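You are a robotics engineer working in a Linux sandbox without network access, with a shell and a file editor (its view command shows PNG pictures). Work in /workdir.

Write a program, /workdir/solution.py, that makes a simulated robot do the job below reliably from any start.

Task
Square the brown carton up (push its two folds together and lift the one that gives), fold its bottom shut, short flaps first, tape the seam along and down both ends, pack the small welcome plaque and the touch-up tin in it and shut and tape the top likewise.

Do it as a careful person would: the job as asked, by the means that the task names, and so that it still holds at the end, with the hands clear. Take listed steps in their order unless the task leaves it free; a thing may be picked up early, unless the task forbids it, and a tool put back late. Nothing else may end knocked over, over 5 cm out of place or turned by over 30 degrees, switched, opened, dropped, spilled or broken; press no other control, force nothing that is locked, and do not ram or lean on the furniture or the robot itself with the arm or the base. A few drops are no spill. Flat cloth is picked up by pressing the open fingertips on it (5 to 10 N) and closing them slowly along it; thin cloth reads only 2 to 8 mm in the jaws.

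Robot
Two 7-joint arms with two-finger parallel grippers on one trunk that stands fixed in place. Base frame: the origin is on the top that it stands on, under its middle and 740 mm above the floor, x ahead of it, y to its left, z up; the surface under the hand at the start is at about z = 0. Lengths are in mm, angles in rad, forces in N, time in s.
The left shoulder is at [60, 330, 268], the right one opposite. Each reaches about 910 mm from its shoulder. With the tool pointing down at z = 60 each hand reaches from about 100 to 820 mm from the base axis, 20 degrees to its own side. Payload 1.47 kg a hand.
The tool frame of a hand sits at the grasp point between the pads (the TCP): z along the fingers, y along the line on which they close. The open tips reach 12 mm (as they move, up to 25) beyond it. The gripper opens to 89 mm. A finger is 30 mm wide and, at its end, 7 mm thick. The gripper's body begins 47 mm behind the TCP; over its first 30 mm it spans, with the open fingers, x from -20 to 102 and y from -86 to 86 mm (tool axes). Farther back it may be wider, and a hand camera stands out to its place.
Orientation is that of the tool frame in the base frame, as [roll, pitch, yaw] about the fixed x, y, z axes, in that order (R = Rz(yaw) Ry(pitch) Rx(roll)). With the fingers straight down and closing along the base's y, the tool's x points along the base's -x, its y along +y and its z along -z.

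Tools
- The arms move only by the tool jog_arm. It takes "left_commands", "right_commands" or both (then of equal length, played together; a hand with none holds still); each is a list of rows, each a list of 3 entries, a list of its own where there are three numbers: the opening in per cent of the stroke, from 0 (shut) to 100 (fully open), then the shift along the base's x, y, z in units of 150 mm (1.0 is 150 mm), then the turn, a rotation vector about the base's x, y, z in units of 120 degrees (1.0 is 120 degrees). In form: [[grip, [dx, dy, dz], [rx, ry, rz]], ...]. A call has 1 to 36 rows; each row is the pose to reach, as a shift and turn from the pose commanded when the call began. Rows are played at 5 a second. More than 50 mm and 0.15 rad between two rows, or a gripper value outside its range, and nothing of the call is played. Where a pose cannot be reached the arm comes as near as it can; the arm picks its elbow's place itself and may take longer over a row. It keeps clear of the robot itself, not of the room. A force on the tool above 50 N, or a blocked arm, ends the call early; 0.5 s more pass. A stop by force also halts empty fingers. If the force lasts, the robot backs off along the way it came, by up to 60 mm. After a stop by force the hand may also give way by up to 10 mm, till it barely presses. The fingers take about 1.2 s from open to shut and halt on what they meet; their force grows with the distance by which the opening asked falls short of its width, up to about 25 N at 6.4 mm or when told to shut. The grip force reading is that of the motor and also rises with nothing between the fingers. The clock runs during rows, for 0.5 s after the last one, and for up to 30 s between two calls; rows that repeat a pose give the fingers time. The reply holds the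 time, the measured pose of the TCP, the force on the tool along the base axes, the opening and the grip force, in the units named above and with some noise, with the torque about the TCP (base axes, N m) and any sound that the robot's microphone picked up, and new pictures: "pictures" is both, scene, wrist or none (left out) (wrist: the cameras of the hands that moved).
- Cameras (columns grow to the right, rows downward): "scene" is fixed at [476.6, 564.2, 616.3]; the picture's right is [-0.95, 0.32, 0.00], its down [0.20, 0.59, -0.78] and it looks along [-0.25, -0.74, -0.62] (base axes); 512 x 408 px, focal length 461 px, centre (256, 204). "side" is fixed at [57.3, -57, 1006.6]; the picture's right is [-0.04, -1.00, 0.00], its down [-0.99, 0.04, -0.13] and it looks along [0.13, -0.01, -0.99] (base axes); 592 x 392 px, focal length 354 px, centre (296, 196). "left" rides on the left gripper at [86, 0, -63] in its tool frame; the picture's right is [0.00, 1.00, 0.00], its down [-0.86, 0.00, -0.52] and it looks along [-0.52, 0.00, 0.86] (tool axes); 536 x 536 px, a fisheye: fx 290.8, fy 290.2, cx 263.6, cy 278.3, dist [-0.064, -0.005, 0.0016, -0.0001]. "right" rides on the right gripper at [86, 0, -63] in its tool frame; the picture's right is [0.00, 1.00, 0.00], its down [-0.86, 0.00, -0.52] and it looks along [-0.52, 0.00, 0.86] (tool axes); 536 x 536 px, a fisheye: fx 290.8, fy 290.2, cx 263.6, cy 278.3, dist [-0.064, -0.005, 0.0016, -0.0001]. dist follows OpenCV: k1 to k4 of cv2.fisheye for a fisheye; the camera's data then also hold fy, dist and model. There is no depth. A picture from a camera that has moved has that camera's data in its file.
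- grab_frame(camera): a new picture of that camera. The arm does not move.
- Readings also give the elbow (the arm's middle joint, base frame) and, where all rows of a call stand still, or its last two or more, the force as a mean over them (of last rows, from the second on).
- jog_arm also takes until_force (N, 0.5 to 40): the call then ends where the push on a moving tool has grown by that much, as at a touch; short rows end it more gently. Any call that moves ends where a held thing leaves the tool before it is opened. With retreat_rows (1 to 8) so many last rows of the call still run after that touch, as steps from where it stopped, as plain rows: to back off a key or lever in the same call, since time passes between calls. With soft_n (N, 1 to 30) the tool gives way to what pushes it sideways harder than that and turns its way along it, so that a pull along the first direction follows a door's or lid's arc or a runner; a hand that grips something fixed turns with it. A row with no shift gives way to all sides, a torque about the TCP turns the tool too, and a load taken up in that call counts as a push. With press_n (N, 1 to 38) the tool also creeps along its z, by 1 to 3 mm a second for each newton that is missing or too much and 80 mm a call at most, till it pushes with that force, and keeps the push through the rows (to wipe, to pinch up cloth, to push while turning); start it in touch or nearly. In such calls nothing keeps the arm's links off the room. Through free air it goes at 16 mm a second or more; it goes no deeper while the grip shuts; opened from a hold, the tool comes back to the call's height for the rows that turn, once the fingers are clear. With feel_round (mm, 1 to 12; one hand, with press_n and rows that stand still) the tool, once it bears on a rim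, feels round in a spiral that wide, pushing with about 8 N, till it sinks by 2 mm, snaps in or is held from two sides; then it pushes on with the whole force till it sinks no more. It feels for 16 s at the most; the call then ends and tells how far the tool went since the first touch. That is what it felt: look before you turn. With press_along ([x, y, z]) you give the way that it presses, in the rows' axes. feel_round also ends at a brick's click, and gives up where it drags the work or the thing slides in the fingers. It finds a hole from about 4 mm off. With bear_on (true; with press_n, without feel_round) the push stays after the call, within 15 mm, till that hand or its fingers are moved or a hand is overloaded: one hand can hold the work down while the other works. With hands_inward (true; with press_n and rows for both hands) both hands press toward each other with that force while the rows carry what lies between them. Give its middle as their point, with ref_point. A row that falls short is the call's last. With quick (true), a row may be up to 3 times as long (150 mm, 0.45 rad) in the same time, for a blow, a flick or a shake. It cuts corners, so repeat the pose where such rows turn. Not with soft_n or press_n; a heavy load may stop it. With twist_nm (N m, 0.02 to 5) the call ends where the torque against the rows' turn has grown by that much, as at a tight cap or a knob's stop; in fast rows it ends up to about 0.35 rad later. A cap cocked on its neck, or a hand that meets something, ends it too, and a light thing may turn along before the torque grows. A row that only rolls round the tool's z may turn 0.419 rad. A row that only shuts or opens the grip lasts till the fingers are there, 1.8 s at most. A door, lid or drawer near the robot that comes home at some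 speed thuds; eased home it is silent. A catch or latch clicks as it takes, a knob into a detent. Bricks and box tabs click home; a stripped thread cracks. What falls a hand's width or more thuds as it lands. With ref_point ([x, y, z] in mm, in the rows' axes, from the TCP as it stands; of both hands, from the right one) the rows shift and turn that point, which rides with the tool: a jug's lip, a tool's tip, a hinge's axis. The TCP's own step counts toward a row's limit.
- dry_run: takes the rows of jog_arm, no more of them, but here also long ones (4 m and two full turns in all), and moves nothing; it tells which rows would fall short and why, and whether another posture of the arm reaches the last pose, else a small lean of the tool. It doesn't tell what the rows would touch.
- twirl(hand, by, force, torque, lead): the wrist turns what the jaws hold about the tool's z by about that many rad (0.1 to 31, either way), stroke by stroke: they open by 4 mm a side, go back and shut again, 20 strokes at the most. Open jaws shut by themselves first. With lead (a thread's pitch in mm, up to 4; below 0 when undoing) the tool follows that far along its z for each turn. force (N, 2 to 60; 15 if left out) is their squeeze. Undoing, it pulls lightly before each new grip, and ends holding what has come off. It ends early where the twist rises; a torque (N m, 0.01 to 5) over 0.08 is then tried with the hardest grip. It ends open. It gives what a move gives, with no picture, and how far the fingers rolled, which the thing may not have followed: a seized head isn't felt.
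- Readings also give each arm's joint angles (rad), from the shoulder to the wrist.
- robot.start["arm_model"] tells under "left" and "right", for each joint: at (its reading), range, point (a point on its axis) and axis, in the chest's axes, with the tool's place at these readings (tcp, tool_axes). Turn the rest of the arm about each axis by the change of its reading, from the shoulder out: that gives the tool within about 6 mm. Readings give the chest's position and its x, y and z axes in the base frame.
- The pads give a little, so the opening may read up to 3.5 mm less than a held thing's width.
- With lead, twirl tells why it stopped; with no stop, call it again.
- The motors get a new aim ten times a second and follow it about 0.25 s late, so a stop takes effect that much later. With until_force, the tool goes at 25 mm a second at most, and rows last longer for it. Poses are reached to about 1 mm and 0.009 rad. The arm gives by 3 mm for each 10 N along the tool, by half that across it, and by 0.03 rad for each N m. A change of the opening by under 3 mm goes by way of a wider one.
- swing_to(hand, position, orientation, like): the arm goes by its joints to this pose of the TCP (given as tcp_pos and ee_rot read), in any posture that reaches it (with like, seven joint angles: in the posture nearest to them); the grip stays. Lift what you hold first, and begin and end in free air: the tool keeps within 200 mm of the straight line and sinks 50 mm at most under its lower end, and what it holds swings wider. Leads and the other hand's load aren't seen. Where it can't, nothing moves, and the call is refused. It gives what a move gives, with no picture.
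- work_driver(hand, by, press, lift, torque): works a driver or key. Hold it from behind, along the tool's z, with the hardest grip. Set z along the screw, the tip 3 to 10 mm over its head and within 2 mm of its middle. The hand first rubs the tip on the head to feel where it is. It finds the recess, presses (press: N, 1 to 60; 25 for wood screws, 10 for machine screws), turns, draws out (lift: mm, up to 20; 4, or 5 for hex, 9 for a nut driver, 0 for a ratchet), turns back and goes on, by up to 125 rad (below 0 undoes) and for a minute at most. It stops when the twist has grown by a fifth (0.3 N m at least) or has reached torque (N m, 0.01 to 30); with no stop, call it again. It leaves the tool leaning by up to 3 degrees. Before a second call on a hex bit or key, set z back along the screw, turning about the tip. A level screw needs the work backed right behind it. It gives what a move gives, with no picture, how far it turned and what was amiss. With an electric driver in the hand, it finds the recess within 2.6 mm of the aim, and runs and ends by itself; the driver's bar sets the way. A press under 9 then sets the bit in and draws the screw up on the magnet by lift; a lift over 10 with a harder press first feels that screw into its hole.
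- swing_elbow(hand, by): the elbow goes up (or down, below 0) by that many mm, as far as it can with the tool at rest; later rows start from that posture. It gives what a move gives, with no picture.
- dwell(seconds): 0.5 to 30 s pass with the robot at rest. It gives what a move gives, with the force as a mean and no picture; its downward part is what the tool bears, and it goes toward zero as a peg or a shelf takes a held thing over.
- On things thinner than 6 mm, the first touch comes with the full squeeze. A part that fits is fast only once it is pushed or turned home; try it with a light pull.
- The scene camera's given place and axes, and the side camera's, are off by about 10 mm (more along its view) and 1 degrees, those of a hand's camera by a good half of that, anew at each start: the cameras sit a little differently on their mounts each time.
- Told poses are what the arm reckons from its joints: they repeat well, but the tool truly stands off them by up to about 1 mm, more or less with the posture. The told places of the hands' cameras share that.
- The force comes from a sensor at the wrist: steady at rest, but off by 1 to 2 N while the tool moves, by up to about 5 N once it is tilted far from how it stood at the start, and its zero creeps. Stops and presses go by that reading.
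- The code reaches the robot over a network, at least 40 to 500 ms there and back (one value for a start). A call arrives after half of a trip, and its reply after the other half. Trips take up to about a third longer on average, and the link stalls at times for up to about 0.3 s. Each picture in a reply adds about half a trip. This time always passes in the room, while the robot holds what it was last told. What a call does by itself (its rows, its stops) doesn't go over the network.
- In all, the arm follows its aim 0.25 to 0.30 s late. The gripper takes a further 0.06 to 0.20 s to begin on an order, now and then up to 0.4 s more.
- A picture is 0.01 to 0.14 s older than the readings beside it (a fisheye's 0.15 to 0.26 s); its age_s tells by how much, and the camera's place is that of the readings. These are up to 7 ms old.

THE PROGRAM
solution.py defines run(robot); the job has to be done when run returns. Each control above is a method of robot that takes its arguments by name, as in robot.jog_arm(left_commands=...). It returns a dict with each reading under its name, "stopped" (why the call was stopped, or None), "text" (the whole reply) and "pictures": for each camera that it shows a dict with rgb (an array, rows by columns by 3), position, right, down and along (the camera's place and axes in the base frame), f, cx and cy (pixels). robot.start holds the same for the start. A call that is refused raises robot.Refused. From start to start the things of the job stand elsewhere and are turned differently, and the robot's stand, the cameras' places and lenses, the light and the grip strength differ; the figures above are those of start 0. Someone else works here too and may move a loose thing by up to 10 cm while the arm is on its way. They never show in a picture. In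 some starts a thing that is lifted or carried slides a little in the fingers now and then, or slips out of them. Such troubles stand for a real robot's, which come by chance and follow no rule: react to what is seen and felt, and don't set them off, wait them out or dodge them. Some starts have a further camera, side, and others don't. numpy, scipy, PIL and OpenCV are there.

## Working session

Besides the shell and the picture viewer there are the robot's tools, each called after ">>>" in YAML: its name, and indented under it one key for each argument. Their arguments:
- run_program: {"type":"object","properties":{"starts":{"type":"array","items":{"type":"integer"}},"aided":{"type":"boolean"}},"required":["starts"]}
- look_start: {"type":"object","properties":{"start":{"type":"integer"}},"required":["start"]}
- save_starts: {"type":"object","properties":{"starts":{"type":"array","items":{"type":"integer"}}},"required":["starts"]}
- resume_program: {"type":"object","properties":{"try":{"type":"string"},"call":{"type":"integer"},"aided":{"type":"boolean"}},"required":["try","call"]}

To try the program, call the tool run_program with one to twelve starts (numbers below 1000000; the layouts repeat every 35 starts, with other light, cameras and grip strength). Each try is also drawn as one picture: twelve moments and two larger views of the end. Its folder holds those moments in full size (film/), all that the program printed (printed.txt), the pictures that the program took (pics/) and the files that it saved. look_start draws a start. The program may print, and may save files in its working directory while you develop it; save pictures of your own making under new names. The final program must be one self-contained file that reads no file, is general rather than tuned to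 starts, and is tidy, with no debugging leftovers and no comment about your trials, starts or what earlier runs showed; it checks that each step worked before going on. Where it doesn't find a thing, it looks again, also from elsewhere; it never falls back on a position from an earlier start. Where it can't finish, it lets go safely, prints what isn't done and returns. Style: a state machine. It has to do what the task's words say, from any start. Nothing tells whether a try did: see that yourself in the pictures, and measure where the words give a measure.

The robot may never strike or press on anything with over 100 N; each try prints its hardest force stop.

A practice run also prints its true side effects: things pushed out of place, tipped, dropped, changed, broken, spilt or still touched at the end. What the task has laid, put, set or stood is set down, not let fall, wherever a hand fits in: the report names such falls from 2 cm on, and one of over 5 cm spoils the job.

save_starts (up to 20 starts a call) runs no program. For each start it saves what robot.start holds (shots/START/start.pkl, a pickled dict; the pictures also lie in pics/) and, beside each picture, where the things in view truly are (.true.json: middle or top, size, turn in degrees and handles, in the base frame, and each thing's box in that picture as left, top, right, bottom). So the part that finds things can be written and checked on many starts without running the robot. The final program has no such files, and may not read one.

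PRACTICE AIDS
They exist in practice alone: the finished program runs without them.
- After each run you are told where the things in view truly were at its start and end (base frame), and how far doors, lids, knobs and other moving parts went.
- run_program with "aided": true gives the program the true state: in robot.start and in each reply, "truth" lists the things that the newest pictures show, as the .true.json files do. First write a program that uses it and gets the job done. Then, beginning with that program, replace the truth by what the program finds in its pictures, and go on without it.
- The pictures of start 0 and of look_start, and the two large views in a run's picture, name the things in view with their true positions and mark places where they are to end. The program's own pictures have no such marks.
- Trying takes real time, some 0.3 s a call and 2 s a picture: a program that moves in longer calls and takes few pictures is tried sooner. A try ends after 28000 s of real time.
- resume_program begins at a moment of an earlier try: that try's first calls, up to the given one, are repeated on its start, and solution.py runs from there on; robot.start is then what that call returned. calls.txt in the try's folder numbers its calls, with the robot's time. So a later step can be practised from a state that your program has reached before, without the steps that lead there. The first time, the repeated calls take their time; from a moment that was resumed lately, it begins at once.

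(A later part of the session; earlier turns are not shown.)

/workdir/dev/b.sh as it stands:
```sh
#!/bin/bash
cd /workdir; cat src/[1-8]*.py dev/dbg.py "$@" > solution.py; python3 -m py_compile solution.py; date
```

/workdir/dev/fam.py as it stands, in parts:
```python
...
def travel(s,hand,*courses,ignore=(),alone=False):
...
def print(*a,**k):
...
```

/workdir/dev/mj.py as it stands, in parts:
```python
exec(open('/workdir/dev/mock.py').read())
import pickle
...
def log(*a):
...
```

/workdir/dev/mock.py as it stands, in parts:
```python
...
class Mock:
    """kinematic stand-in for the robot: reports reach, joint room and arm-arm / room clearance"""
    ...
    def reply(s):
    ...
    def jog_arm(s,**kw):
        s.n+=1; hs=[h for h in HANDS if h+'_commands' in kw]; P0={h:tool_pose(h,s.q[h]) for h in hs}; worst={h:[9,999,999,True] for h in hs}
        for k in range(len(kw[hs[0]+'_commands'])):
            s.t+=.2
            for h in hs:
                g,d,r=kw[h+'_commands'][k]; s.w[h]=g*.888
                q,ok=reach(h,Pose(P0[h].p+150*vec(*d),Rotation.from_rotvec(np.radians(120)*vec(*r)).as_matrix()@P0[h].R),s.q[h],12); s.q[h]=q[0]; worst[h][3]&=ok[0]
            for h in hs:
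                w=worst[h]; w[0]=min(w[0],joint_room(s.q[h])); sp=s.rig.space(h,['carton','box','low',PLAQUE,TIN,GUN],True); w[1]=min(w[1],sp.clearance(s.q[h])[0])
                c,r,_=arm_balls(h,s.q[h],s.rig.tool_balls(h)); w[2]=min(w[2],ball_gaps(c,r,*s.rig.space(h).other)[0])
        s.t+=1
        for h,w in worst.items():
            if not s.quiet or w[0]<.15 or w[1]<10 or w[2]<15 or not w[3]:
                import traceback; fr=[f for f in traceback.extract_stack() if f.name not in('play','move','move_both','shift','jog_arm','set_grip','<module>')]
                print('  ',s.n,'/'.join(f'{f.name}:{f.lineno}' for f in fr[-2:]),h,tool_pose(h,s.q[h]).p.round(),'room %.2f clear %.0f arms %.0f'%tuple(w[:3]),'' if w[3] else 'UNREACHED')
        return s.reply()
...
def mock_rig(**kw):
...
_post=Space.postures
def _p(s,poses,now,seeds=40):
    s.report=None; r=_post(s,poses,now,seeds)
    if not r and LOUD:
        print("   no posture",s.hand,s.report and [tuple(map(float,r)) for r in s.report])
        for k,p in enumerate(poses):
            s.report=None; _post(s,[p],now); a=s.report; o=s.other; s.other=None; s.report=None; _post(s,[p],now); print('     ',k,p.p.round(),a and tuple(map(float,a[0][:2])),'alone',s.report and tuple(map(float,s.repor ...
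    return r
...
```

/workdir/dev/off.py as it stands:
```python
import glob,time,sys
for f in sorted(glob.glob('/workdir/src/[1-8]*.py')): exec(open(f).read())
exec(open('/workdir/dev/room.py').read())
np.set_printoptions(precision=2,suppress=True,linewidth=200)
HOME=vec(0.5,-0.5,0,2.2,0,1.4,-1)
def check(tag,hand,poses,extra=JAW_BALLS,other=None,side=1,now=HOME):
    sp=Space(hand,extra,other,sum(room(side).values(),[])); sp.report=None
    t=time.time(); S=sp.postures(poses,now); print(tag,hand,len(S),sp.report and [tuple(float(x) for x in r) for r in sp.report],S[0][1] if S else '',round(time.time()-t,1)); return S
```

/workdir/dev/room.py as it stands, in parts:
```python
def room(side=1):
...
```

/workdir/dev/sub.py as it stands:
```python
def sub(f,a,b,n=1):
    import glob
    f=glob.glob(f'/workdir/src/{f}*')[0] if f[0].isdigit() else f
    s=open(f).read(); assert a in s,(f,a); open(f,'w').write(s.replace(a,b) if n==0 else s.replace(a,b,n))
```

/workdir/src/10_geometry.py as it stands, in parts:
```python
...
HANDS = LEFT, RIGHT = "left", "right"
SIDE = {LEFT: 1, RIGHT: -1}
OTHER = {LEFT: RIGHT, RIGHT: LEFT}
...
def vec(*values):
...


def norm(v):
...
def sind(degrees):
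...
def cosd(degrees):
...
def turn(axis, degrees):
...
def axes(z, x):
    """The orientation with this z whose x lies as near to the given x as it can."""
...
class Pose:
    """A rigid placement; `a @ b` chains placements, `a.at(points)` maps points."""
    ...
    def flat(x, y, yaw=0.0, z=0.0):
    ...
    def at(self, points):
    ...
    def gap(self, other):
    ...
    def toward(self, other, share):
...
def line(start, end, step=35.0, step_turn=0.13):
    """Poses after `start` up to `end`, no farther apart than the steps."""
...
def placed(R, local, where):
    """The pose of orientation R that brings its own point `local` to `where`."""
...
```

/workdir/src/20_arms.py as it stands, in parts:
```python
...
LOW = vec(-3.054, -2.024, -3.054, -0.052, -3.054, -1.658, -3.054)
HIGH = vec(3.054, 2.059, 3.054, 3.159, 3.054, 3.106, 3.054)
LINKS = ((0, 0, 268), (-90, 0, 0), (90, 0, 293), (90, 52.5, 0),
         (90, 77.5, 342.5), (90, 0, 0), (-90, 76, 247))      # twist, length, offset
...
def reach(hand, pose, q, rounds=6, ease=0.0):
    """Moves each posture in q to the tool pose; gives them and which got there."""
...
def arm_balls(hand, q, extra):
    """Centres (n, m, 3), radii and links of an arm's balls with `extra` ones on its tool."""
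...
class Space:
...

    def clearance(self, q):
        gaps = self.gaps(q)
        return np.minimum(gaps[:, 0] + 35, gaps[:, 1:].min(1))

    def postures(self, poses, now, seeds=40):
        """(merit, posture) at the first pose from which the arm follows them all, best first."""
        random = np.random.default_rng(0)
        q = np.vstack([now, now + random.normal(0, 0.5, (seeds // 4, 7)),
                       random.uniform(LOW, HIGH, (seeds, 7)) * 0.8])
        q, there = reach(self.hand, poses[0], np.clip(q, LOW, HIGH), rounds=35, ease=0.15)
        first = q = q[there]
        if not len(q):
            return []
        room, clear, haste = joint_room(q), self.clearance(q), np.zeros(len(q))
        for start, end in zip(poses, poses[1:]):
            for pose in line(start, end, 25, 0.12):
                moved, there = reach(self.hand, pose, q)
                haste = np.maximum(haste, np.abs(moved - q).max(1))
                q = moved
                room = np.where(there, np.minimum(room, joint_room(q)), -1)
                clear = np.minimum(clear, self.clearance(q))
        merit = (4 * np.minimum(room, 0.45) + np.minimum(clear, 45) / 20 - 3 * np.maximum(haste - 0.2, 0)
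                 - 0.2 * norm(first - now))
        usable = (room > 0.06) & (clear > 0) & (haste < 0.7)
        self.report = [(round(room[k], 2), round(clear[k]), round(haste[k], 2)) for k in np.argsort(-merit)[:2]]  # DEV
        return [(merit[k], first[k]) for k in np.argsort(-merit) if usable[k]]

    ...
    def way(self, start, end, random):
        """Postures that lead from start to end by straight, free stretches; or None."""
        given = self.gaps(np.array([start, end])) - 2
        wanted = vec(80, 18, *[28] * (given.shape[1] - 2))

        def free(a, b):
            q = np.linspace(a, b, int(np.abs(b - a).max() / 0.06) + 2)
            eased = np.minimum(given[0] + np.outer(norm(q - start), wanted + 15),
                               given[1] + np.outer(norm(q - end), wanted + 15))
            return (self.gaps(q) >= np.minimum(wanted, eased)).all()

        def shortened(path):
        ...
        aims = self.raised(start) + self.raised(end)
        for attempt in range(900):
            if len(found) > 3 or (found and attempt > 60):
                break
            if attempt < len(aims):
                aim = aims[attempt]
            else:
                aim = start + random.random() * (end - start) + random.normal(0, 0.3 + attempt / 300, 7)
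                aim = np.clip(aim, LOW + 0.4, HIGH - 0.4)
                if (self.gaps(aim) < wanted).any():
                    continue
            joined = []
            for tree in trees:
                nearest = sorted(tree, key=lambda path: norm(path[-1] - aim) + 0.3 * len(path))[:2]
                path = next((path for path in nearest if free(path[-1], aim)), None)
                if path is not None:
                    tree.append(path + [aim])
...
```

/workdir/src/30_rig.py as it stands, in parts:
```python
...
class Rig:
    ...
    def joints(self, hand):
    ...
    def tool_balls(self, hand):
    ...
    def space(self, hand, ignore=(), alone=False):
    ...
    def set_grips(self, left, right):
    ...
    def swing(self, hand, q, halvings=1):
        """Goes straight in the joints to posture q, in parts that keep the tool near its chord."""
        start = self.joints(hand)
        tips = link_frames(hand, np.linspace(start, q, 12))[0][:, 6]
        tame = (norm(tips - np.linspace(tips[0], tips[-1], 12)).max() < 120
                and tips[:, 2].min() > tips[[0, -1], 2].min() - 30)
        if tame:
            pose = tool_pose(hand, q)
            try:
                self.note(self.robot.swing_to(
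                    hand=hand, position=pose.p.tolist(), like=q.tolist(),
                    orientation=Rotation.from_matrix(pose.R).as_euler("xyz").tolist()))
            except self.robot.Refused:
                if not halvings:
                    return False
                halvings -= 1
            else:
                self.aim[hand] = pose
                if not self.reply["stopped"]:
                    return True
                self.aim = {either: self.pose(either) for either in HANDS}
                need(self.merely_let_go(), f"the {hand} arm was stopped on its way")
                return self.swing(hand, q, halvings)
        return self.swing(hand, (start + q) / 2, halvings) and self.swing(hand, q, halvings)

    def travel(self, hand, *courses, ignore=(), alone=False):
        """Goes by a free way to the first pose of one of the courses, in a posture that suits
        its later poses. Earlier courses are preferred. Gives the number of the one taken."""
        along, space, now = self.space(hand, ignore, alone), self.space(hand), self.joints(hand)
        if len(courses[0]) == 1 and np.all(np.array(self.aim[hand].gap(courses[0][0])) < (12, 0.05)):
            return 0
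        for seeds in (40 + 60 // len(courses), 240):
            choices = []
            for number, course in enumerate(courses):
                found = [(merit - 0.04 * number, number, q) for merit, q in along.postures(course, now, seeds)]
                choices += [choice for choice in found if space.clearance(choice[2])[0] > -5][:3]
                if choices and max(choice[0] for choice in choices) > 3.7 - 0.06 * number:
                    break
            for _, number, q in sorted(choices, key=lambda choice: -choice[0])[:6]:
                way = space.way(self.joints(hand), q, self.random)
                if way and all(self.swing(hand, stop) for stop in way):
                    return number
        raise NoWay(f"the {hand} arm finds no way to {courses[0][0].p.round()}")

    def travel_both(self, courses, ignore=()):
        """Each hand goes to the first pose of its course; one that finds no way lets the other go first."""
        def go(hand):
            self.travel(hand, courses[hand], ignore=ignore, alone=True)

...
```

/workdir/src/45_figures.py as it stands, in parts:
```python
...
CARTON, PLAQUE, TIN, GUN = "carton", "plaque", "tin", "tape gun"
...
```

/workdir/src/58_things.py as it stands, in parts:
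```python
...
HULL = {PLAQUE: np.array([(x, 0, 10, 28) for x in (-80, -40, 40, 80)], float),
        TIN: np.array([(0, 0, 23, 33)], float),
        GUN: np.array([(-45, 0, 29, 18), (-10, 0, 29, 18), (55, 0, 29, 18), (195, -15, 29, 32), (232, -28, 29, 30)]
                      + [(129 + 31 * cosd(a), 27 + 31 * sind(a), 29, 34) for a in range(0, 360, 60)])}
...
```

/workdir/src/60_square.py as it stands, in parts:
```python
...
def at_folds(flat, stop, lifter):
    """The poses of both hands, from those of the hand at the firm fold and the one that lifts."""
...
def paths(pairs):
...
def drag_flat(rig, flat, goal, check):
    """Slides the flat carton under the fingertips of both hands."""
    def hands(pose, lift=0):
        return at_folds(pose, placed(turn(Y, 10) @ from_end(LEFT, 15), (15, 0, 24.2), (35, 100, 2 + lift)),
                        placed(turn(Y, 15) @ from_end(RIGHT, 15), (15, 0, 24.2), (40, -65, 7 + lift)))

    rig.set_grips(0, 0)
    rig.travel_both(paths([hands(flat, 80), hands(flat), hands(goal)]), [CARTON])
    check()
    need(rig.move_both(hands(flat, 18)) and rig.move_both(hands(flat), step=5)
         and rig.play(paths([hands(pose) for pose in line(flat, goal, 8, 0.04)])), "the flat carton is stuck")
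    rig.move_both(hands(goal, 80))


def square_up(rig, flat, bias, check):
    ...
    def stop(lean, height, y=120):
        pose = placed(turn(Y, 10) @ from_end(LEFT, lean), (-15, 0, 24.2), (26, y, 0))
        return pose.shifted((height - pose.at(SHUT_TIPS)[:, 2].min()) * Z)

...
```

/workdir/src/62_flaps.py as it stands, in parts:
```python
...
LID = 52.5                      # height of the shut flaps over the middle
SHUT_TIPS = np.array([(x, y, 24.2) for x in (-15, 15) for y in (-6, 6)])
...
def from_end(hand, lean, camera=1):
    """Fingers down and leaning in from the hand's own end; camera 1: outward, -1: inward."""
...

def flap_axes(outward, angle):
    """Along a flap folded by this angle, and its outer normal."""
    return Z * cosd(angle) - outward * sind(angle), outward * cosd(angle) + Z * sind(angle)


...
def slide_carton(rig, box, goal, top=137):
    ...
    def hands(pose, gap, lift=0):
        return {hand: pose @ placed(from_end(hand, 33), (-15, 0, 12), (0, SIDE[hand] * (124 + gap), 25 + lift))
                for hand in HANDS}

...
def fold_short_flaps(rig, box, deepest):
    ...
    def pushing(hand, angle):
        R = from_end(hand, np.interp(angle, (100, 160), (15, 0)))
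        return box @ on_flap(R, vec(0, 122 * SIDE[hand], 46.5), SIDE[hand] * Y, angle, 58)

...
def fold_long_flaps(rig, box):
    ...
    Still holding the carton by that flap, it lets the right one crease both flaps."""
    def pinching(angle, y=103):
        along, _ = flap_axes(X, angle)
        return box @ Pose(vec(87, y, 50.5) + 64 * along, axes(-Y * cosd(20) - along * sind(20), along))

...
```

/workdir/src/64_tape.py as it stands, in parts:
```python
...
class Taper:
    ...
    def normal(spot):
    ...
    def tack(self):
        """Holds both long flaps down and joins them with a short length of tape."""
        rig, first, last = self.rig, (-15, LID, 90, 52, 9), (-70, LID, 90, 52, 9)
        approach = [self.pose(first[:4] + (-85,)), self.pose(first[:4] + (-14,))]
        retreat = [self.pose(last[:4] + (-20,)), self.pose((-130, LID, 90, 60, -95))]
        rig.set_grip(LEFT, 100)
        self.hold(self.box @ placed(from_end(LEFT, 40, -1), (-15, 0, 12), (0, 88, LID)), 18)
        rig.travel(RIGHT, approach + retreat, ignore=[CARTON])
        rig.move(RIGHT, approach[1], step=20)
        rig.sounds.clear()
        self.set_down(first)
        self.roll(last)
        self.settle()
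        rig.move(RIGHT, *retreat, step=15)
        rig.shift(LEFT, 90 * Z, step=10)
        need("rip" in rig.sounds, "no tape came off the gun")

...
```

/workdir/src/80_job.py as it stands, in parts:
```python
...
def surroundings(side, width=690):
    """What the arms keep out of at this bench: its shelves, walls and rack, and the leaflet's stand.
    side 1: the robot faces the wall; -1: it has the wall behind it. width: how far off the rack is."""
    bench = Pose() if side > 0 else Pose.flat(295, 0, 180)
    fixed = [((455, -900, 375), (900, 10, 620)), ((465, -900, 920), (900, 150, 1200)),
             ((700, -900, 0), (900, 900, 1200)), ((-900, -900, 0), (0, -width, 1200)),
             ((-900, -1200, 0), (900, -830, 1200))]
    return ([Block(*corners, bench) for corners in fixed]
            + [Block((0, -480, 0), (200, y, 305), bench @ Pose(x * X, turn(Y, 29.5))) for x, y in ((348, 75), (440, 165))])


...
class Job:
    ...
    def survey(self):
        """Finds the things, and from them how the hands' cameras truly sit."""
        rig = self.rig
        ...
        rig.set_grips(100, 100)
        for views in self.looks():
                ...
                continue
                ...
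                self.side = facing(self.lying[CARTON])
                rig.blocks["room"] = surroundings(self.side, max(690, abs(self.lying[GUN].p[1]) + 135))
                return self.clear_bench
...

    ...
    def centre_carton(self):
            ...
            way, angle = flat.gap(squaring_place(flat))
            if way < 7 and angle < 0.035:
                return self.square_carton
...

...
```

```bash
cd /workdir && export OMP_NUM_THREADS=1 && cat > /tmp/e.py <<'EOF'
exec(open('dev/sub.py').read())
sub('20','''LINKS = (''','''# The postures in which steps begin: upper arm and wrist not flipped, so that the ways between them are short.
USUAL = vec(-2.5, -1.75, -1.8, 1.0, -1.8, 0.4, -2.85), vec(2.5, 1.4, 1.8, 3.1, 1.8, 2.6, 2.85)
LINKS = (''')
sub('20','''        q = np.vstack([now, now + random.normal(0, 0.5, (seeds // 4, 7)),
                       random.uniform(LOW, HIGH, (seeds, 7)) * 0.8])
        q, there = reach(self.hand, poses[0], np.clip(q, LOW, HIGH), rounds=35, ease=0.15)
        first = q = q[there]''','''        q = np.vstack([now, now + random.normal(0, 0.5, (seeds // 4, 7)), random.uniform(*USUAL, (seeds, 7))])
        q, there = reach(self.hand, poses[0], np.clip(q, *USUAL), rounds=25, ease=0.08)
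        first = q = q[there & (np.clip(q, *USUAL) == q).all(1)]''')
sub('20','''        merit = (4 * np.minimum(room, 0.45) + np.minimum(clear, 45) / 20 - 3 * np.maximum(haste - 0.2, 0)
                 - 0.2 * norm(first - now))''','''        merit = (4 * np.minimum(room, 0.4) + np.minimum(clear, 45) / 20 - 3 * np.maximum(haste - 0.2, 0)
                 - 0.15 * norm(first - now) - 0.1 * norm(first[:, [2, 4]]))''')
sub('20','''        wanted = vec(80, 18, *[28] * (given.shape[1] - 2))''','''        wanted = vec(80, 60, 45, *[30] * (given.shape[1] - 4), 55)''')
sub('20','''                aim = np.clip(aim, LOW + 0.4, HIGH - 0.4)''','''                aim = np.clip(aim, USUAL[0] + 0.2, USUAL[1] - 0.4)''')
sub('30','''                if not self.reply["stopped"]:
                    return True''','''                if not self.reply["stopped"]:
                    log("DEVIATES", hand, start, q, self.joints(hand)) if np.abs(self.joints(hand) - q).max() > 0.15 else 0  # DEV
                    return np.abs(self.joints(hand) - q).max() < 0.3''')
sub('30','> 3.7 - 0.06','> 3.4 - 0.06')
sub('30','''        """Goes straight in the joints to posture q, in parts that keep the tool near its chord."""''','''        """Goes straight in the joints to posture q, in parts that keep the tool near its chord;
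        tells whether the arm took that posture."""''')
sub('60','pose = placed(turn(Y, 10) @ from_end(LEFT, lean), (-15, 0, 24.2), (26, y, 0))','pose = placed(turn(Y, 16) @ from_end(LEFT, lean), (-15, 0, 24.2), (26, y, 0))')
sub('60','''    rig.set_grips(0, 0)
    rig.travel_both(paths([hands(flat, 80)''','''    goal = flat.toward(goal, 1 + 3.5 / max(flat.gap(goal) * vec(1, 80)))       # the card lags behind the fingers
    rig.set_grips(0, 0)
    rig.travel_both(paths([hands(flat, 80)''')
sub('62','''        return {hand: pose @ placed(from_end(hand, 33), (-15, 0, 12), (0, SIDE[hand] * (124 + gap), 25 + lift))
                for hand in HANDS}''','''        return {hand: pose @ placed(turn(Y, 32) @ from_end(hand, 28), (-15, 0, 12),
                                    (0, SIDE[hand] * (124 + gap), 12 + lift)) for hand in HANDS}''')
sub('62','''R = from_end(hand, np.interp(angle, (100, 160), (15, 0)))''','''R = turn(Y, np.interp(angle, (0, 80), (8, 0))) @ from_end(hand, np.interp(angle, (100, 160), (15, 0)))''')
sub('62','''    def pinching(angle, y=103):''','''    def pinching(angle, y=109):''')
sub('62','''axes(-Y * cosd(20) - along * sind(20), along))''','''axes(-Y * cosd(6) + along * sind(6), -along))''')
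sub('80','((-900, -900, 0), (0, -width, 1200))','((-900, -900, 0), (170, -width, 1200))')
sub('80','''                rig.blocks["room"] = surroundings(self.side, max(690, abs(self.lying[GUN].p[1]) + 135))''','''                gun_reach = np.abs(self.lying[GUN].at(HULL[GUN][:, :3])[:, 1]) + HULL[GUN][:, 3]
                rig.blocks["room"] = surroundings(self.side, max(690, gun_reach[1] + 115, gun_reach.max() + 60))''')
sub('80','if way < 7 and angle < 0.035:','if way < 8 and angle < 0.055:')
EOF
python3 /tmp/e.py; (python3 dev/mj.py 3 8 -w > /tmp/m1.txt 2>&1 &  python3 dev/mj.py 3 1 26 30 > /tmp/m2.txt 2>&1; wait); cat /tmp/m1.txt /tmp/m2.txt | cut -c1-170
```

```text
   44 drag_flat:36/jog:71 right [259. -31.  33.] room 0.26 clear 44 arms -33 
   51 square_up:72/jog:71 right [ 228. -250.   41.] room 0.13 clear 37 arms 297 
   52 square_up:73/jog:71 right [ 228. -250.   29.] room 0.13 clear 31 arms 296 
   53 square_up:77/jog:71 right [ 228. -250.   37.] room 0.13 clear 35 arms 295 
   54 square_up:79/jog:71 right [ 228. -233.   37.] room 0.13 clear 33 arms 278 
   55 square_up:81/jog:71 right [ 229. -217.   54.] room 0.13 clear 31 arms 249 
   56 square_up:81/jog:71 right [ 229. -213.  102.] room 0.15 clear 39 arms 248 
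   192 carry:21/jog:71 left [252. 147. 207.] room 0.15 clear 39 arms 151 
   192 carry:21/jog:71 right [ 252. -147.  207.] room 0.15 clear 39 arms 149 
   205 grasp_thing:32/jog:71 left [560. 255.  81.] room 1.07 clear 8 arms 369 
   206 grasp_thing:32/jog:71 left [560. 255.  26.] room 1.06 clear 8 arms 366 
   293 hold:66/jog:71 left [208.  46. 179.] room 0.14 clear 100 arms 212 
   294 hold:67/jog:71 left [208.  47. 122.] room 0.12 clear 76 arms 209 
   301 tack:85/jog:71 left [208.  47. 212.] room 0.12 clear 78 arms 113 
   307 hold:66/jog:71 left [137.   3. 187.] room 0.14 clear 13 arms 133 
   308 hold:67/jog:71 left [137.   3. 130.] room 0.14 clear 13 arms 134 
   321 strip:119/jog:71 left [137.   3. 220.] room 0.14 clear 13 arms 161 
The carton is packed and taped.
start 8 ended in inspect_tape top calls 332 cpu 25
start 1 ended in inspect_tape top calls 333 cpu 24
start 26 ended in inspect_tape top calls 335 cpu 30
start 30 ended in inspect_tape top calls 333 cpu 24
```

```bash
cd /workdir && export OMP_NUM_THREADS=1 && cat > /tmp/e.py <<'EOF'
exec(open('dev/sub.py').read())
sub('20','''    def clearance(self, q):
        gaps = self.gaps(q)
        return np.minimum(gaps[:, 0] + 35, gaps[:, 1:].min(1))

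    def postures(self, poses, now, seeds=40):
        """(merit, posture) at the first pose from which the arm follows them all, best first."""''','''    def clearance(self, q, border=None):
        """The least gap in each posture; past the y of `border` is the other arm's room."""
        gaps = self.gaps(q)
        least = np.minimum(gaps[:, 0] + 35, gaps[:, 1:].min(1))
        if border is None:
            return least
        centres, radii, _ = arm_balls(self.hand, q, self.extra)
        return np.minimum(least, 2 * (SIDE[self.hand] * (centres[..., 1] - border) - radii).min(1))

    def postures(self, poses, now, seeds, beside=None):
        """(merit, posture) at the first pose from which the arm follows them all, best first.
        `beside` has the poses that the other hand goes through meanwhile."""''')
sub('20','''        for start, end in zip(poses, poses[1:]):
            for pose in line(start, end, 25, 0.12):
                moved, there''','''        for k, (start, end) in enumerate(zip(poses, poses[1:]), 1):
            for pose in line(start, end, 25, 0.12):
                moved, there''')
sub('20','''                clear = np.minimum(clear, self.clearance(q))
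''','''                clear = np.minimum(clear, self.clearance(q))
            if beside:
                clear = np.minimum(clear, self.clearance(q, (end.p[1] + beside[k].p[1]) / 2))
''')
sub('30','def travel(self, hand, *courses, ignore=(), alone=False):','def travel(self, hand, *courses, ignore=(), alone=False, beside=None):')
sub('30','''                found = [(merit - 0.04 * number, number, q) for merit, q in along.postures(course, now, seeds)]''','''                found = [(merit - 0.04 * number, number, q) for merit, q in along.postures(course, now, seeds, beside)]''')
sub('30','self.travel(hand, courses[hand], ignore=ignore, alone=True)','self.travel(hand, courses[hand], ignore=ignore, alone=True, beside=courses.get(OTHER[hand]))')
sub('64','placed(from_end(LEFT, 40, -1), (-15, 0, 12), (0, 88, LID))','placed(from_end(LEFT, 34, -1), (-15, 0, 12), (0, 88, LID))')
sub('dev/mock.py','''def _p(s,poses,now,seeds=40):
    s.report=None; r=_post(s,poses,now,seeds)''','''def _p(s,poses,now,seeds=40,beside=None):
    s.report=None; r=_post(s,poses,now,seeds,beside)''')
sub('dev/mock.py','_post(s,[p],now)','_post(s,[p],now,60)',0)
EOF
python3 /tmp/e.py; (python3 dev/mj.py 3 8 1 -w > /tmp/m1.txt 2>&1 &  python3 dev/mj.py 3 26 30 -w > /tmp/m2.txt 2>&1; wait); cat /tmp/m1.txt /tmp/m2.txt | cut -c1-170 | grep -v "room 0.1[2-5] clear [1-9][0-9]* arms [1-9][0-9][0-9]"
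```

```text
   44 drag_flat:36/jog:71 right [259. -31.  33.] room 0.26 clear 44 arms -33 
   141 tack:79/jog:71 right [ 205. -147.  392.] room 0.91 clear 43 arms 4 
   142 set_down:52/jog:71 right [ 205. -147.  381.] room 0.91 clear 43 arms 3 
   143 roll:60/jog:71 right [ 203. -202.  377.] room 0.89 clear 43 arms 8 
   211 grasp_thing:32/jog:71 left [560. 255.  81.] room 1.07 clear 8 arms 369 
   212 grasp_thing:32/jog:71 left [560. 255.  26.] room 1.06 clear 8 arms 366 
   302 tack:79/jog:71 right [ 205. -146.  308.] room 0.70 clear 44 arms 4 
   303 set_down:52/jog:71 right [ 205. -146.  296.] room 0.69 clear 44 arms 3 
   304 roll:60/jog:71 right [ 202. -201.  292.] room 0.67 clear 44 arms 8 
   311 hold:66/jog:71 left [139.  11. 187.] room 0.11 clear 21 arms 135 
   312 hold:67/jog:71 left [139.  11. 130.] room 0.10 clear 21 arms 137 
   325 strip:119/jog:71 left [139.  11. 220.] room 0.10 clear 21 arms 161 
The carton is packed and taped.
start 8 ended in inspect_tape top calls 335 cpu 26
   41 drag_flat:35/jog:71 right [ 180. -116.   51.] room 0.08 clear 56 arms 69 
   42 drag_flat:35/jog:71 right [ 180. -116.   33.] room 0.08 clear 44 arms 66 
   43 drag_flat:36/jog:71 right [262. -32.  33.] room 0.12 clear 44 arms 30 
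   145 tack:79/jog:71 right [ 202. -147.  392.] room 0.92 clear 44 arms 4 
   146 set_down:52/jog:71 right [ 202. -147.  381.] room 0.90 clear 44 arms 3 
   147 roll:60/jog:71 right [ 201. -202.  377.] room 0.89 clear 44 arms 8 
   211 grasp_thing:32/jog:71 left [560. 255.  81.] room 1.07 clear 8 arms 369 
   212 grasp_thing:32/jog:71 left [560. 255.  26.] room 1.06 clear 8 arms 366 
   304 tack:79/jog:71 right [ 202. -147.  308.] room 0.70 clear 45 arms 4 
   305 set_down:52/jog:71 right [ 202. -147.  296.] room 0.68 clear 45 arms 3 
   306 roll:60/jog:71 right [ 201. -202.  292.] room 0.67 clear 45 arms 8 
   313 hold:66/jog:71 left [134.  11. 187.] room 0.11 clear 18 arms 137 
   314 hold:67/jog:71 left [134.  12. 130.] room 0.10 clear 18 arms 138 
   327 strip:119/jog:71 left [134.  12. 220.] room 0.10 clear 18 arms 161 
The carton is packed and taped.
start 1 ended in inspect_tape top calls 337 cpu 24
   38 drag_flat:35/jog:71 right [ 191. -105.   51.] room 0.13 clear 34 arms 69 
   39 drag_flat:35/jog:71 right [ 191. -105.   33.] room 0.13 clear 31 arms 65 
   40 drag_flat:36/jog:71 right [262. -32.  33.] room 0.19 clear 43 arms 4 
   143 tack:79/jog:71 right [ 203. -147.  392.] room 0.92 clear 44 arms 4 
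   144 set_down:52/jog:71 right [ 203. -147.  381.] room 0.90 clear 44 arms 3 
   145 roll:60/jog:71 right [ 202. -202.  377.] room 0.89 clear 44 arms 8 
   209 grasp_thing:32/jog:71 left [560. 255.  81.] room 1.07 clear 8 arms 369 
   210 grasp_thing:32/jog:71 left [560. 255.  26.] room 1.06 clear 8 arms 366 
   298 tack:79/jog:71 right [ 203. -146.  308.] room 0.69 clear 46 arms 4 
   299 set_down:52/jog:71 right [ 203. -146.  296.] room 0.68 clear 46 arms 3 
   300 roll:60/jog:71 right [ 200. -201.  292.] room 0.66 clear 46 arms 8 
   307 hold:66/jog:71 left [135.  11. 187.] room 0.11 clear 17 arms 136 
   308 hold:67/jog:71 left [135.  11. 130.] room 0.11 clear 18 arms 137 
   321 strip:119/jog:71 left [135.  11. 220.] room 0.11 clear 18 arms 161 
The carton is packed and taped.
start 26 ended in inspect_tape top calls 331 cpu 33
   43 drag_flat:36/jog:71 right [259. -31.  33.] room 0.24 clear 44 arms -65 
   143 tack:79/jog:71 right [ 202. -149.  392.] room 0.89 clear 44 arms 4 
   144 set_down:52/jog:71 right [ 202. -149.  381.] room 0.91 clear 44 arms 3 
   145 roll:60/jog:71 right [ 201. -204.  377.] room 0.90 clear 44 arms 8 
   209 grasp_thing:32/jog:71 left [560. 255.  81.] room 1.07 clear 8 arms 369 
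   210 grasp_thing:32/jog:71 left [560. 255.  26.] room 1.06 clear 8 arms 366 
   302 tack:79/jog:71 right [ 204. -146.  308.] room 0.70 clear 44 arms 4 
   303 set_down:52/jog:71 right [ 204. -146.  296.] room 0.68 clear 44 arms 3 
   304 roll:60/jog:71 right [ 202. -201.  292.] room 0.67 clear 44 arms 8 
The carton is packed and taped.
start 30 ended in inspect_tape top calls 335 cpu 22
```

```bash
cd /workdir && export OMP_NUM_THREADS=1 && cat > /tmp/e.py <<'EOF'
exec(open('dev/sub.py').read())
sub('64','placed(from_end(LEFT, 34, -1), (-15, 0, 12), (0, 88, LID))','placed(turn(Z, -14) @ from_end(LEFT, 40, -1), (-15, 0, 12), (0, 88, LID))')
EOF
python3 /tmp/e.py; cat > /tmp/t.py <<'EOF'
exec(open('/workdir/dev/mock.py').read())
rig=mock_rig(qL=(.9,-.9,-.2,2.3,.1,1.5,2.3),qR=(0,-.9,.2,2.3,.5,1.6,1.8))
_j=Mock.jog_arm
def j(s,**k):
    r=_j(s,**k); a=arm_balls(LEFT,s.q[LEFT],rig.tool_balls(LEFT)); b=arm_balls(RIGHT,s.q[RIGHT],rig.tool_balls(RIGHT))
    D=norm(a[0][0][:,None]-b[0][0][None])-a[1][:,None]-b[1]; i,k=np.unravel_index(D.argmin(),D.shape); print(s.q,D.min().round(),i,k,a[0][0][i],b[0][0][k]); return r
Mock.jog_arm=j
drag_flat(rig,Pose.flat(210,-229,1),Pose.flat(212,22),lambda:0)
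EOF
python3 /tmp/t.py; sed -n '/def postures/,/return \[(merit/p' src/20_arms.py
```

```text
{'left': array([ 0.9, -0.9, -0.2,  2.3,  0.1,  1.5,  2.3]), 'right': array([ 0. , -0.9,  0.2,  2.3,  0.5,  1.6,  1.8])} 241.0 24 24 [244.71 138.74 511.35] [ 269.03 -155.21  505.73]
{'left': array([0.57, 0.39, 0.56, 2.27, 0.19, 0.39, 2.52]), 'right': array([ 1.03, -0.83, -1.31,  2.92, -0.68,  0.97,  2.08])} 65.0 24 24 [ 266.71 -151.42  150.77] [ 285.07 -269.3   153.26]
{'left': array([0.59, 0.44, 0.54, 2.27, 0.17, 0.34, 2.52]), 'right': array([ 1.1 , -0.77, -1.41,  2.93, -0.72,  0.88,  2.07])} 65.0 24 24 [ 266.69 -151.4   132.76] [ 285.02 -269.38  135.33]
   7 jog:71/j:5 right [259. -31.  33.] room 0.22 clear 44 arms -67 
{'left': array([-0.03, -0.17,  0.8 ,  2.86,  0.95,  0.53,  1.5 ]), 'right': array([ 2.47, -0.53, -1.79,  2.67, -0.39,  0.42,  2.62])} 65.0 24 24 [269.99 101.99 132.79] [286.19 -16.2  135.36]
{'left': array([-0.01, -0.56,  0.69,  2.83,  0.84,  0.96,  1.62]), 'right': array([ 2.06, -0.6 , -1.3 ,  2.64, -0.32,  0.69,  2.66])} 65.0 24 24 [269.98 102.   212.79] [286.18 -16.22 215.36]
    def postures(self, poses, now, seeds, beside=None):
        """(merit, posture) at the first pose from which the arm follows them all, best first.
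        `beside` has the poses that the other hand goes through meanwhile."""
        random = np.random.default_rng(0)
        q = np.vstack([now, now + random.normal(0, 0.5, (seeds // 4, 7)), random.uniform(*USUAL, (seeds, 7))])
        q, there = reach(self.hand, poses[0], np.clip(q, *USUAL), rounds=25, ease=0.08)
        first = q = q[there & (np.clip(q, *USUAL) == q).all(1)]
        if not len(q):
            return []
        room, clear, haste = joint_room(q), self.clearance(q), np.zeros(len(q))
        for k, (start, end) in enumerate(zip(poses, poses[1:]), 1):
            for pose in line(start, end, 25, 0.12):
                moved, there = reach(self.hand, pose, q)
                haste = np.maximum(haste, np.abs(moved - q).max(1))
                q = moved
                room = np.where(there, np.minimum(room, joint_room(q)), -1)
                clear = np.minimum(clear, self.clearance(q))
            if beside:
                clear = np.minimum(clear, self.clearance(q, (end.p[1] + beside[k].p[1]) / 2))
        merit = (4 * np.minimum(room, 0.4) + np.minimum(clear, 45) / 20 - 3 * np.maximum(haste - 0.2, 0)
                 - 0.15 * norm(first - now) - 0.1 * norm(first[:, [2, 4]]))
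        usable = (room > 0.06) & (clear > 0) & (haste < 0.7)
        self.report = [(round(room[k], 2), round(clear[k]), round(haste[k], 2)) for k in np.argsort(-merit)[:2]]  # DEV
        return [(merit[k], first[k]) for k in np.argsort(-merit) if usable[k]]
```

```bash
cd /workdir && export OMP_NUM_THREADS=1 && cat > /tmp/e.py <<'EOF'
exec(open('dev/sub.py').read())
sub('20','''        for k, (start, end) in enumerate(zip(poses, poses[1:]), 1):
            for pose in line(start, end, 25, 0.12):
                moved, there''','''        borders = [(a.p[1] + b.p[1]) / 2 for a, b in zip(poses, beside or ())] or [-2000 * SIDE[self.hand]] * len(poses)
        for k in range(1, len(poses)):
            way = line(poses[k - 1], poses[k], 25, 0.12)
            for pose, border in zip(way, np.linspace(borders[k - 1], borders[k], len(way) + 1)[1:]):
                moved, there''')
sub('20','''                clear = np.minimum(clear, self.clearance(q))
            if beside:
                clear = np.minimum(clear, self.clearance(q, (end.p[1] + beside[k].p[1]) / 2))
''','''                clear = np.minimum(clear, self.clearance(q, border))
''')
sub('60','''        return at_folds(pose, placed(turn(Y, 10) @ from_end(LEFT, 15), (15, 0, 24.2), (35, 100, 2 + lift)),
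                        placed(turn(Y, 15) @ from_end(RIGHT, 15), (15, 0, 24.2), (40, -65, 7 + lift)))''','''        return at_folds(pose, on_tips(turn(Y, 10) @ from_end(LEFT, 18), (35, 100, 1 + lift)),
                        on_tips(turn(Y, 24) @ from_end(RIGHT, 18), (42, -65, 5.5 + lift)))''')
sub('62','''def flap_axes(''','''def on_tips(R, where):
    """The shut fingers with their lowest corner at this place."""
    return placed(R, SHUT_TIPS[(SHUT_TIPS @ R[2]).argmin()], where)


def flap_axes(''')
EOF
python3 /tmp/e.py; (python3 dev/mj.py 3 8 1 -w > /tmp/m1.txt 2>&1 &  python3 dev/mj.py 3 26 30 -w > /tmp/m2.txt 2>&1; wait); cat /tmp/m1.txt /tmp/m2.txt | cut -c1-170 | grep -v "room 0.1[0-5] clear [1-9][0-9]* arms [1-9][0-9][0-9]"; dev/b.sh dev/full.py
```

```text
   43 drag_flat:36/jog:71 right [260. -33.  33.] room 0.35 clear 39 arms -16 
   209 grasp_thing:32/jog:71 left [560. 255.  81.] room 1.07 clear 8 arms 369 
   210 grasp_thing:32/jog:71 left [560. 255.  26.] room 1.06 clear 8 arms 366 
The carton is packed and taped.
start 8 ended in inspect_tape top calls 332 cpu 22
   211 grasp_thing:32/jog:71 left [560. 255.  81.] room 1.07 clear 8 arms 369 
   212 grasp_thing:32/jog:71 left [560. 255.  26.] room 1.06 clear 8 arms 366 
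The carton is packed and taped.
start 1 ended in inspect_tape top calls 333 cpu 25
stand_bottom_up (bottom): the right arm finds no way to [ 214. -197.   93.]
Not done: square the carton up, fold the bottom shut, tape the bottom, pack the plaque, pack the tin, fold the top shut, tape the top
start 26 ended in stand_bottom_up bottom calls 66 cpu 21
   43 drag_flat:36/jog:71 right [260. -33.  33.] room 0.35 clear 40 arms -69 
   208 grasp_thing:32/jog:71 left [560. 255.  81.] room 1.07 clear 8 arms 369 
   209 grasp_thing:32/jog:71 left [560. 255.  26.] room 1.06 clear 8 arms 366 
The carton is packed and taped.
start 30 ended in inspect_tape top calls 332 cpu 24
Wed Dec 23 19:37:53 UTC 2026
```

```bash
cd /workdir && export OMP_NUM_THREADS=1 && cat > /tmp/t.py <<'EOF'
exec(open('/workdir/dev/mock.py').read())
rig=mock_rig(qL=(.9,-.9,-.2,2.3,.1,1.5,2.3),qR=(0,-.9,.2,2.3,.5,1.6,1.8))
_b=ball_gaps
def ball_gaps(c,r,oc,orr):
    g=_b(c,r,oc,orr)
    if c.shape[1]==35 and len(c)==1 and g[0]<20:
        D=norm(c[0][:,None]-oc[0][None])-r[:,None]-orr; i,k=np.unravel_index(D.argmin(),D.shape); print(g,i,k,c[0][i],oc[0][k],rig.robot.q[RIGHT])
    return g
drag_flat(rig,Pose.flat(210,-229,1),Pose.flat(212,22),lambda:0)
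EOF
python3 /tmp/t.py | awk 'NR%4==1' | head; sed -n '/def travel(/,$p' src/30_rig.py
```

```text
[19.14] 24 24 [ 301.92 -204.93  130.28] [ 260.84 -144.52  133.84] [ 1.54 -0.7  -1.57  2.82 -0.48  0.81  2.17]
[-3.59] 24 24 [ 302.07 -173.31  130.28] [ 260.84 -144.52  133.84] [ 1.69 -0.69 -1.6   2.81 -0.45  0.75  2.24]
[-19.99] 22 24 [ 262.61 -173.3   104.68] [ 260.84 -144.52  133.84] [ 1.84 -0.68 -1.64  2.79 -0.41  0.69  2.3 ]
[-43.85] 24 20 [ 302.37 -110.07  130.28] [282.27 -98.94 133.16] [ 2.   -0.67 -1.68  2.75 -0.38  0.63  2.36]
[-53.6] 20 20 [ 283.87 -123.71  142.15] [282.27 -98.94 133.16] [ 2.17 -0.67 -1.74  2.71 -0.35  0.58  2.42]
[-68.57] 20 20 [283.92 -92.06 142.14] [282.27 -98.94 133.16] [ 2.33 -0.67 -1.8   2.65 -0.33  0.55  2.48]
   7 drag_flat:36/jog:71 right [260. -33.  33.] room 0.33 clear 40 arms -71 
    def travel(self, hand, *courses, ignore=(), alone=False, beside=None):
        """Goes by a free way to the first pose of one of the courses, in a posture that suits
        its later poses. Earlier courses are preferred. Gives the number of the one taken."""
        along, space, now = self.space(hand, ignore, alone), self.space(hand), self.joints(hand)
        if len(courses[0]) == 1 and np.all(np.array(self.aim[hand].gap(courses[0][0])) < (12, 0.05)):
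            return 0
        for seeds in (40 + 60 // len(courses), 240):
            choices = []
            for number, course in enumerate(courses):
                found = [(merit - 0.04 * number, number, q) for merit, q in along.postures(course, now, seeds, beside)]
                choices += [choice for choice in found if space.clearance(choice[2])[0] > -5][:3]
                if choices and max(choice[0] for choice in choices) > 3.4 - 0.06 * number:
                    break
            for _, number, q in sorted(choices, key=lambda choice: -choice[0])[:6]:
                way = space.way(self.joints(hand), q, self.random)
                if way and all(self.swing(hand, stop) for stop in way):
                    return number
        raise NoWay(f"the {hand} arm finds no way to {courses[0][0].p.round()}")

    def travel_both(self, courses, ignore=()):
        """Each hand goes to the first pose of its course; one that finds no way lets the other go first."""
        def go(hand):
            self.travel(hand, courses[hand], ignore=ignore, alone=True, beside=courses.get(OTHER[hand]))

        first, *second = courses
        try:
            go(first)
        except NoWay:
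            second.append(first)
        for hand in second:
            go(hand)
```

```bash
cd /workdir && export OMP_NUM_THREADS=1 && cat > /tmp/e.py <<'EOF'
exec(open('dev/sub.py').read())
sub('dev/mock.py',"ball_gaps(c,r,*s.rig.space(h).other)","ball_gaps(c,r,*arm_balls(OTHER[h],s.q[OTHER[h]],s.rig.tool_balls(OTHER[h]))[:2])")
sub('20','wanted = vec(80, 60, 45,','wanted = vec(80, 45, 45,')
sub('20','''            eased = np.minimum(given[0] + np.outer(norm(q - start), wanted + 15),
                               given[1] + np.outer(norm(q - end), wanted + 15))''','''            eased = np.minimum(given[0] + np.outer(norm(q - start), wanted), given[1] + np.outer(norm(q - end), wanted))''')
EOF
python3 /tmp/e.py; (python3 dev/mj.py 3 8 1 2 3 -w > /tmp/m1.txt 2>&1 &  python3 dev/mj.py 3 26 30 4 5 -w > /tmp/m2.txt 2>&1; wait); cat /tmp/m1.txt /tmp/m2.txt | cut -c1-170 | grep -v "room 0.1[0-5] clear [1-9][0-9]* arms [1-9][0-9][0-9]" | grep -v "560. 255"; dev/b.sh dev/full.py
```

```text
   189 carry:21/jog:71 left [252. 147. 207.] room 0.15 clear 38 arms 96 
   189 carry:21/jog:71 right [ 252. -147.  207.] room 0.15 clear 39 arms 96 
The carton is packed and taped.
start 8 ended in inspect_tape top calls 324 cpu 19
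   191 carry:21/jog:71 left [252. 147. 207.] room 0.15 clear 39 arms 94 
   191 carry:21/jog:71 right [ 252. -147.  207.] room 0.15 clear 39 arms 94 
The carton is packed and taped.
start 1 ended in inspect_tape top calls 327 cpu 20
   191 carry:21/jog:71 left [252. 147. 207.] room 0.15 clear 38 arms 96 
   191 carry:21/jog:71 right [ 252. -147.  207.] room 0.15 clear 39 arms 96 
The carton is packed and taped.
start 2 ended in inspect_tape top calls 327 cpu 19
   28 grasp_thing:32/jog:71 left [ 22. 124.  44.] room 0.06 clear 31 arms 282 
   29 grasp_thing:34/jog:71 left [ 22. 124.  44.] room 0.06 clear 31 arms 286 
   30 grasp_thing:37/jog:71 left [ 22. 124. 144.] room 0.07 clear 38 arms 276 
   198 carry:21/jog:71 left [252. 147. 207.] room 0.15 clear 39 arms 96 
   198 carry:21/jog:71 right [ 252. -147.  207.] room 0.15 clear 38 arms 96 
The carton is packed and taped.
start 3 ended in inspect_tape top calls 333 cpu 24
   192 carry:21/jog:71 left [252. 147. 207.] room 0.15 clear 39 arms 95 
   192 carry:21/jog:71 right [ 252. -147.  207.] room 0.15 clear 39 arms 95 
The carton is packed and taped.
start 26 ended in inspect_tape top calls 328 cpu 19
   196 carry:21/jog:71 left [252. 147. 207.] room 0.15 clear 38 arms 96 
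   196 carry:21/jog:71 right [ 252. -147.  207.] room 0.15 clear 39 arms 96 
The carton is packed and taped.
start 30 ended in inspect_tape top calls 332 cpu 20
   20 take:145/jog:71 left [559. 256. 122.] room 1.10 clear 9 arms 347 
   188 carry:21/jog:71 left [252. 147. 207.] room 0.15 clear 39 arms 95 
   188 carry:21/jog:71 right [ 252. -147.  207.] room 0.15 clear 39 arms 95 
The carton is packed and taped.
start 4 ended in inspect_tape top calls 328 cpu 18
   12 grasp_thing:32/jog:71 left [  3. 170.  30.] room 0.08 clear 40 arms 323 
   13 grasp_thing:34/jog:71 left [  3. 170.  30.] room 0.08 clear 40 arms 323 
   14 grasp_thing:37/jog:71 left [  3. 171. 130.] room 0.08 clear 55 arms 326 
   194 carry:21/jog:71 left [252. 147. 207.] room 0.15 clear 39 arms 95 
   194 carry:21/jog:71 right [ 252. -147.  207.] room 0.15 clear 39 arms 95 
The carton is packed and taped.
start 5 ended in inspect_tape top calls 329 cpu 20
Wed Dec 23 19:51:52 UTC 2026
```

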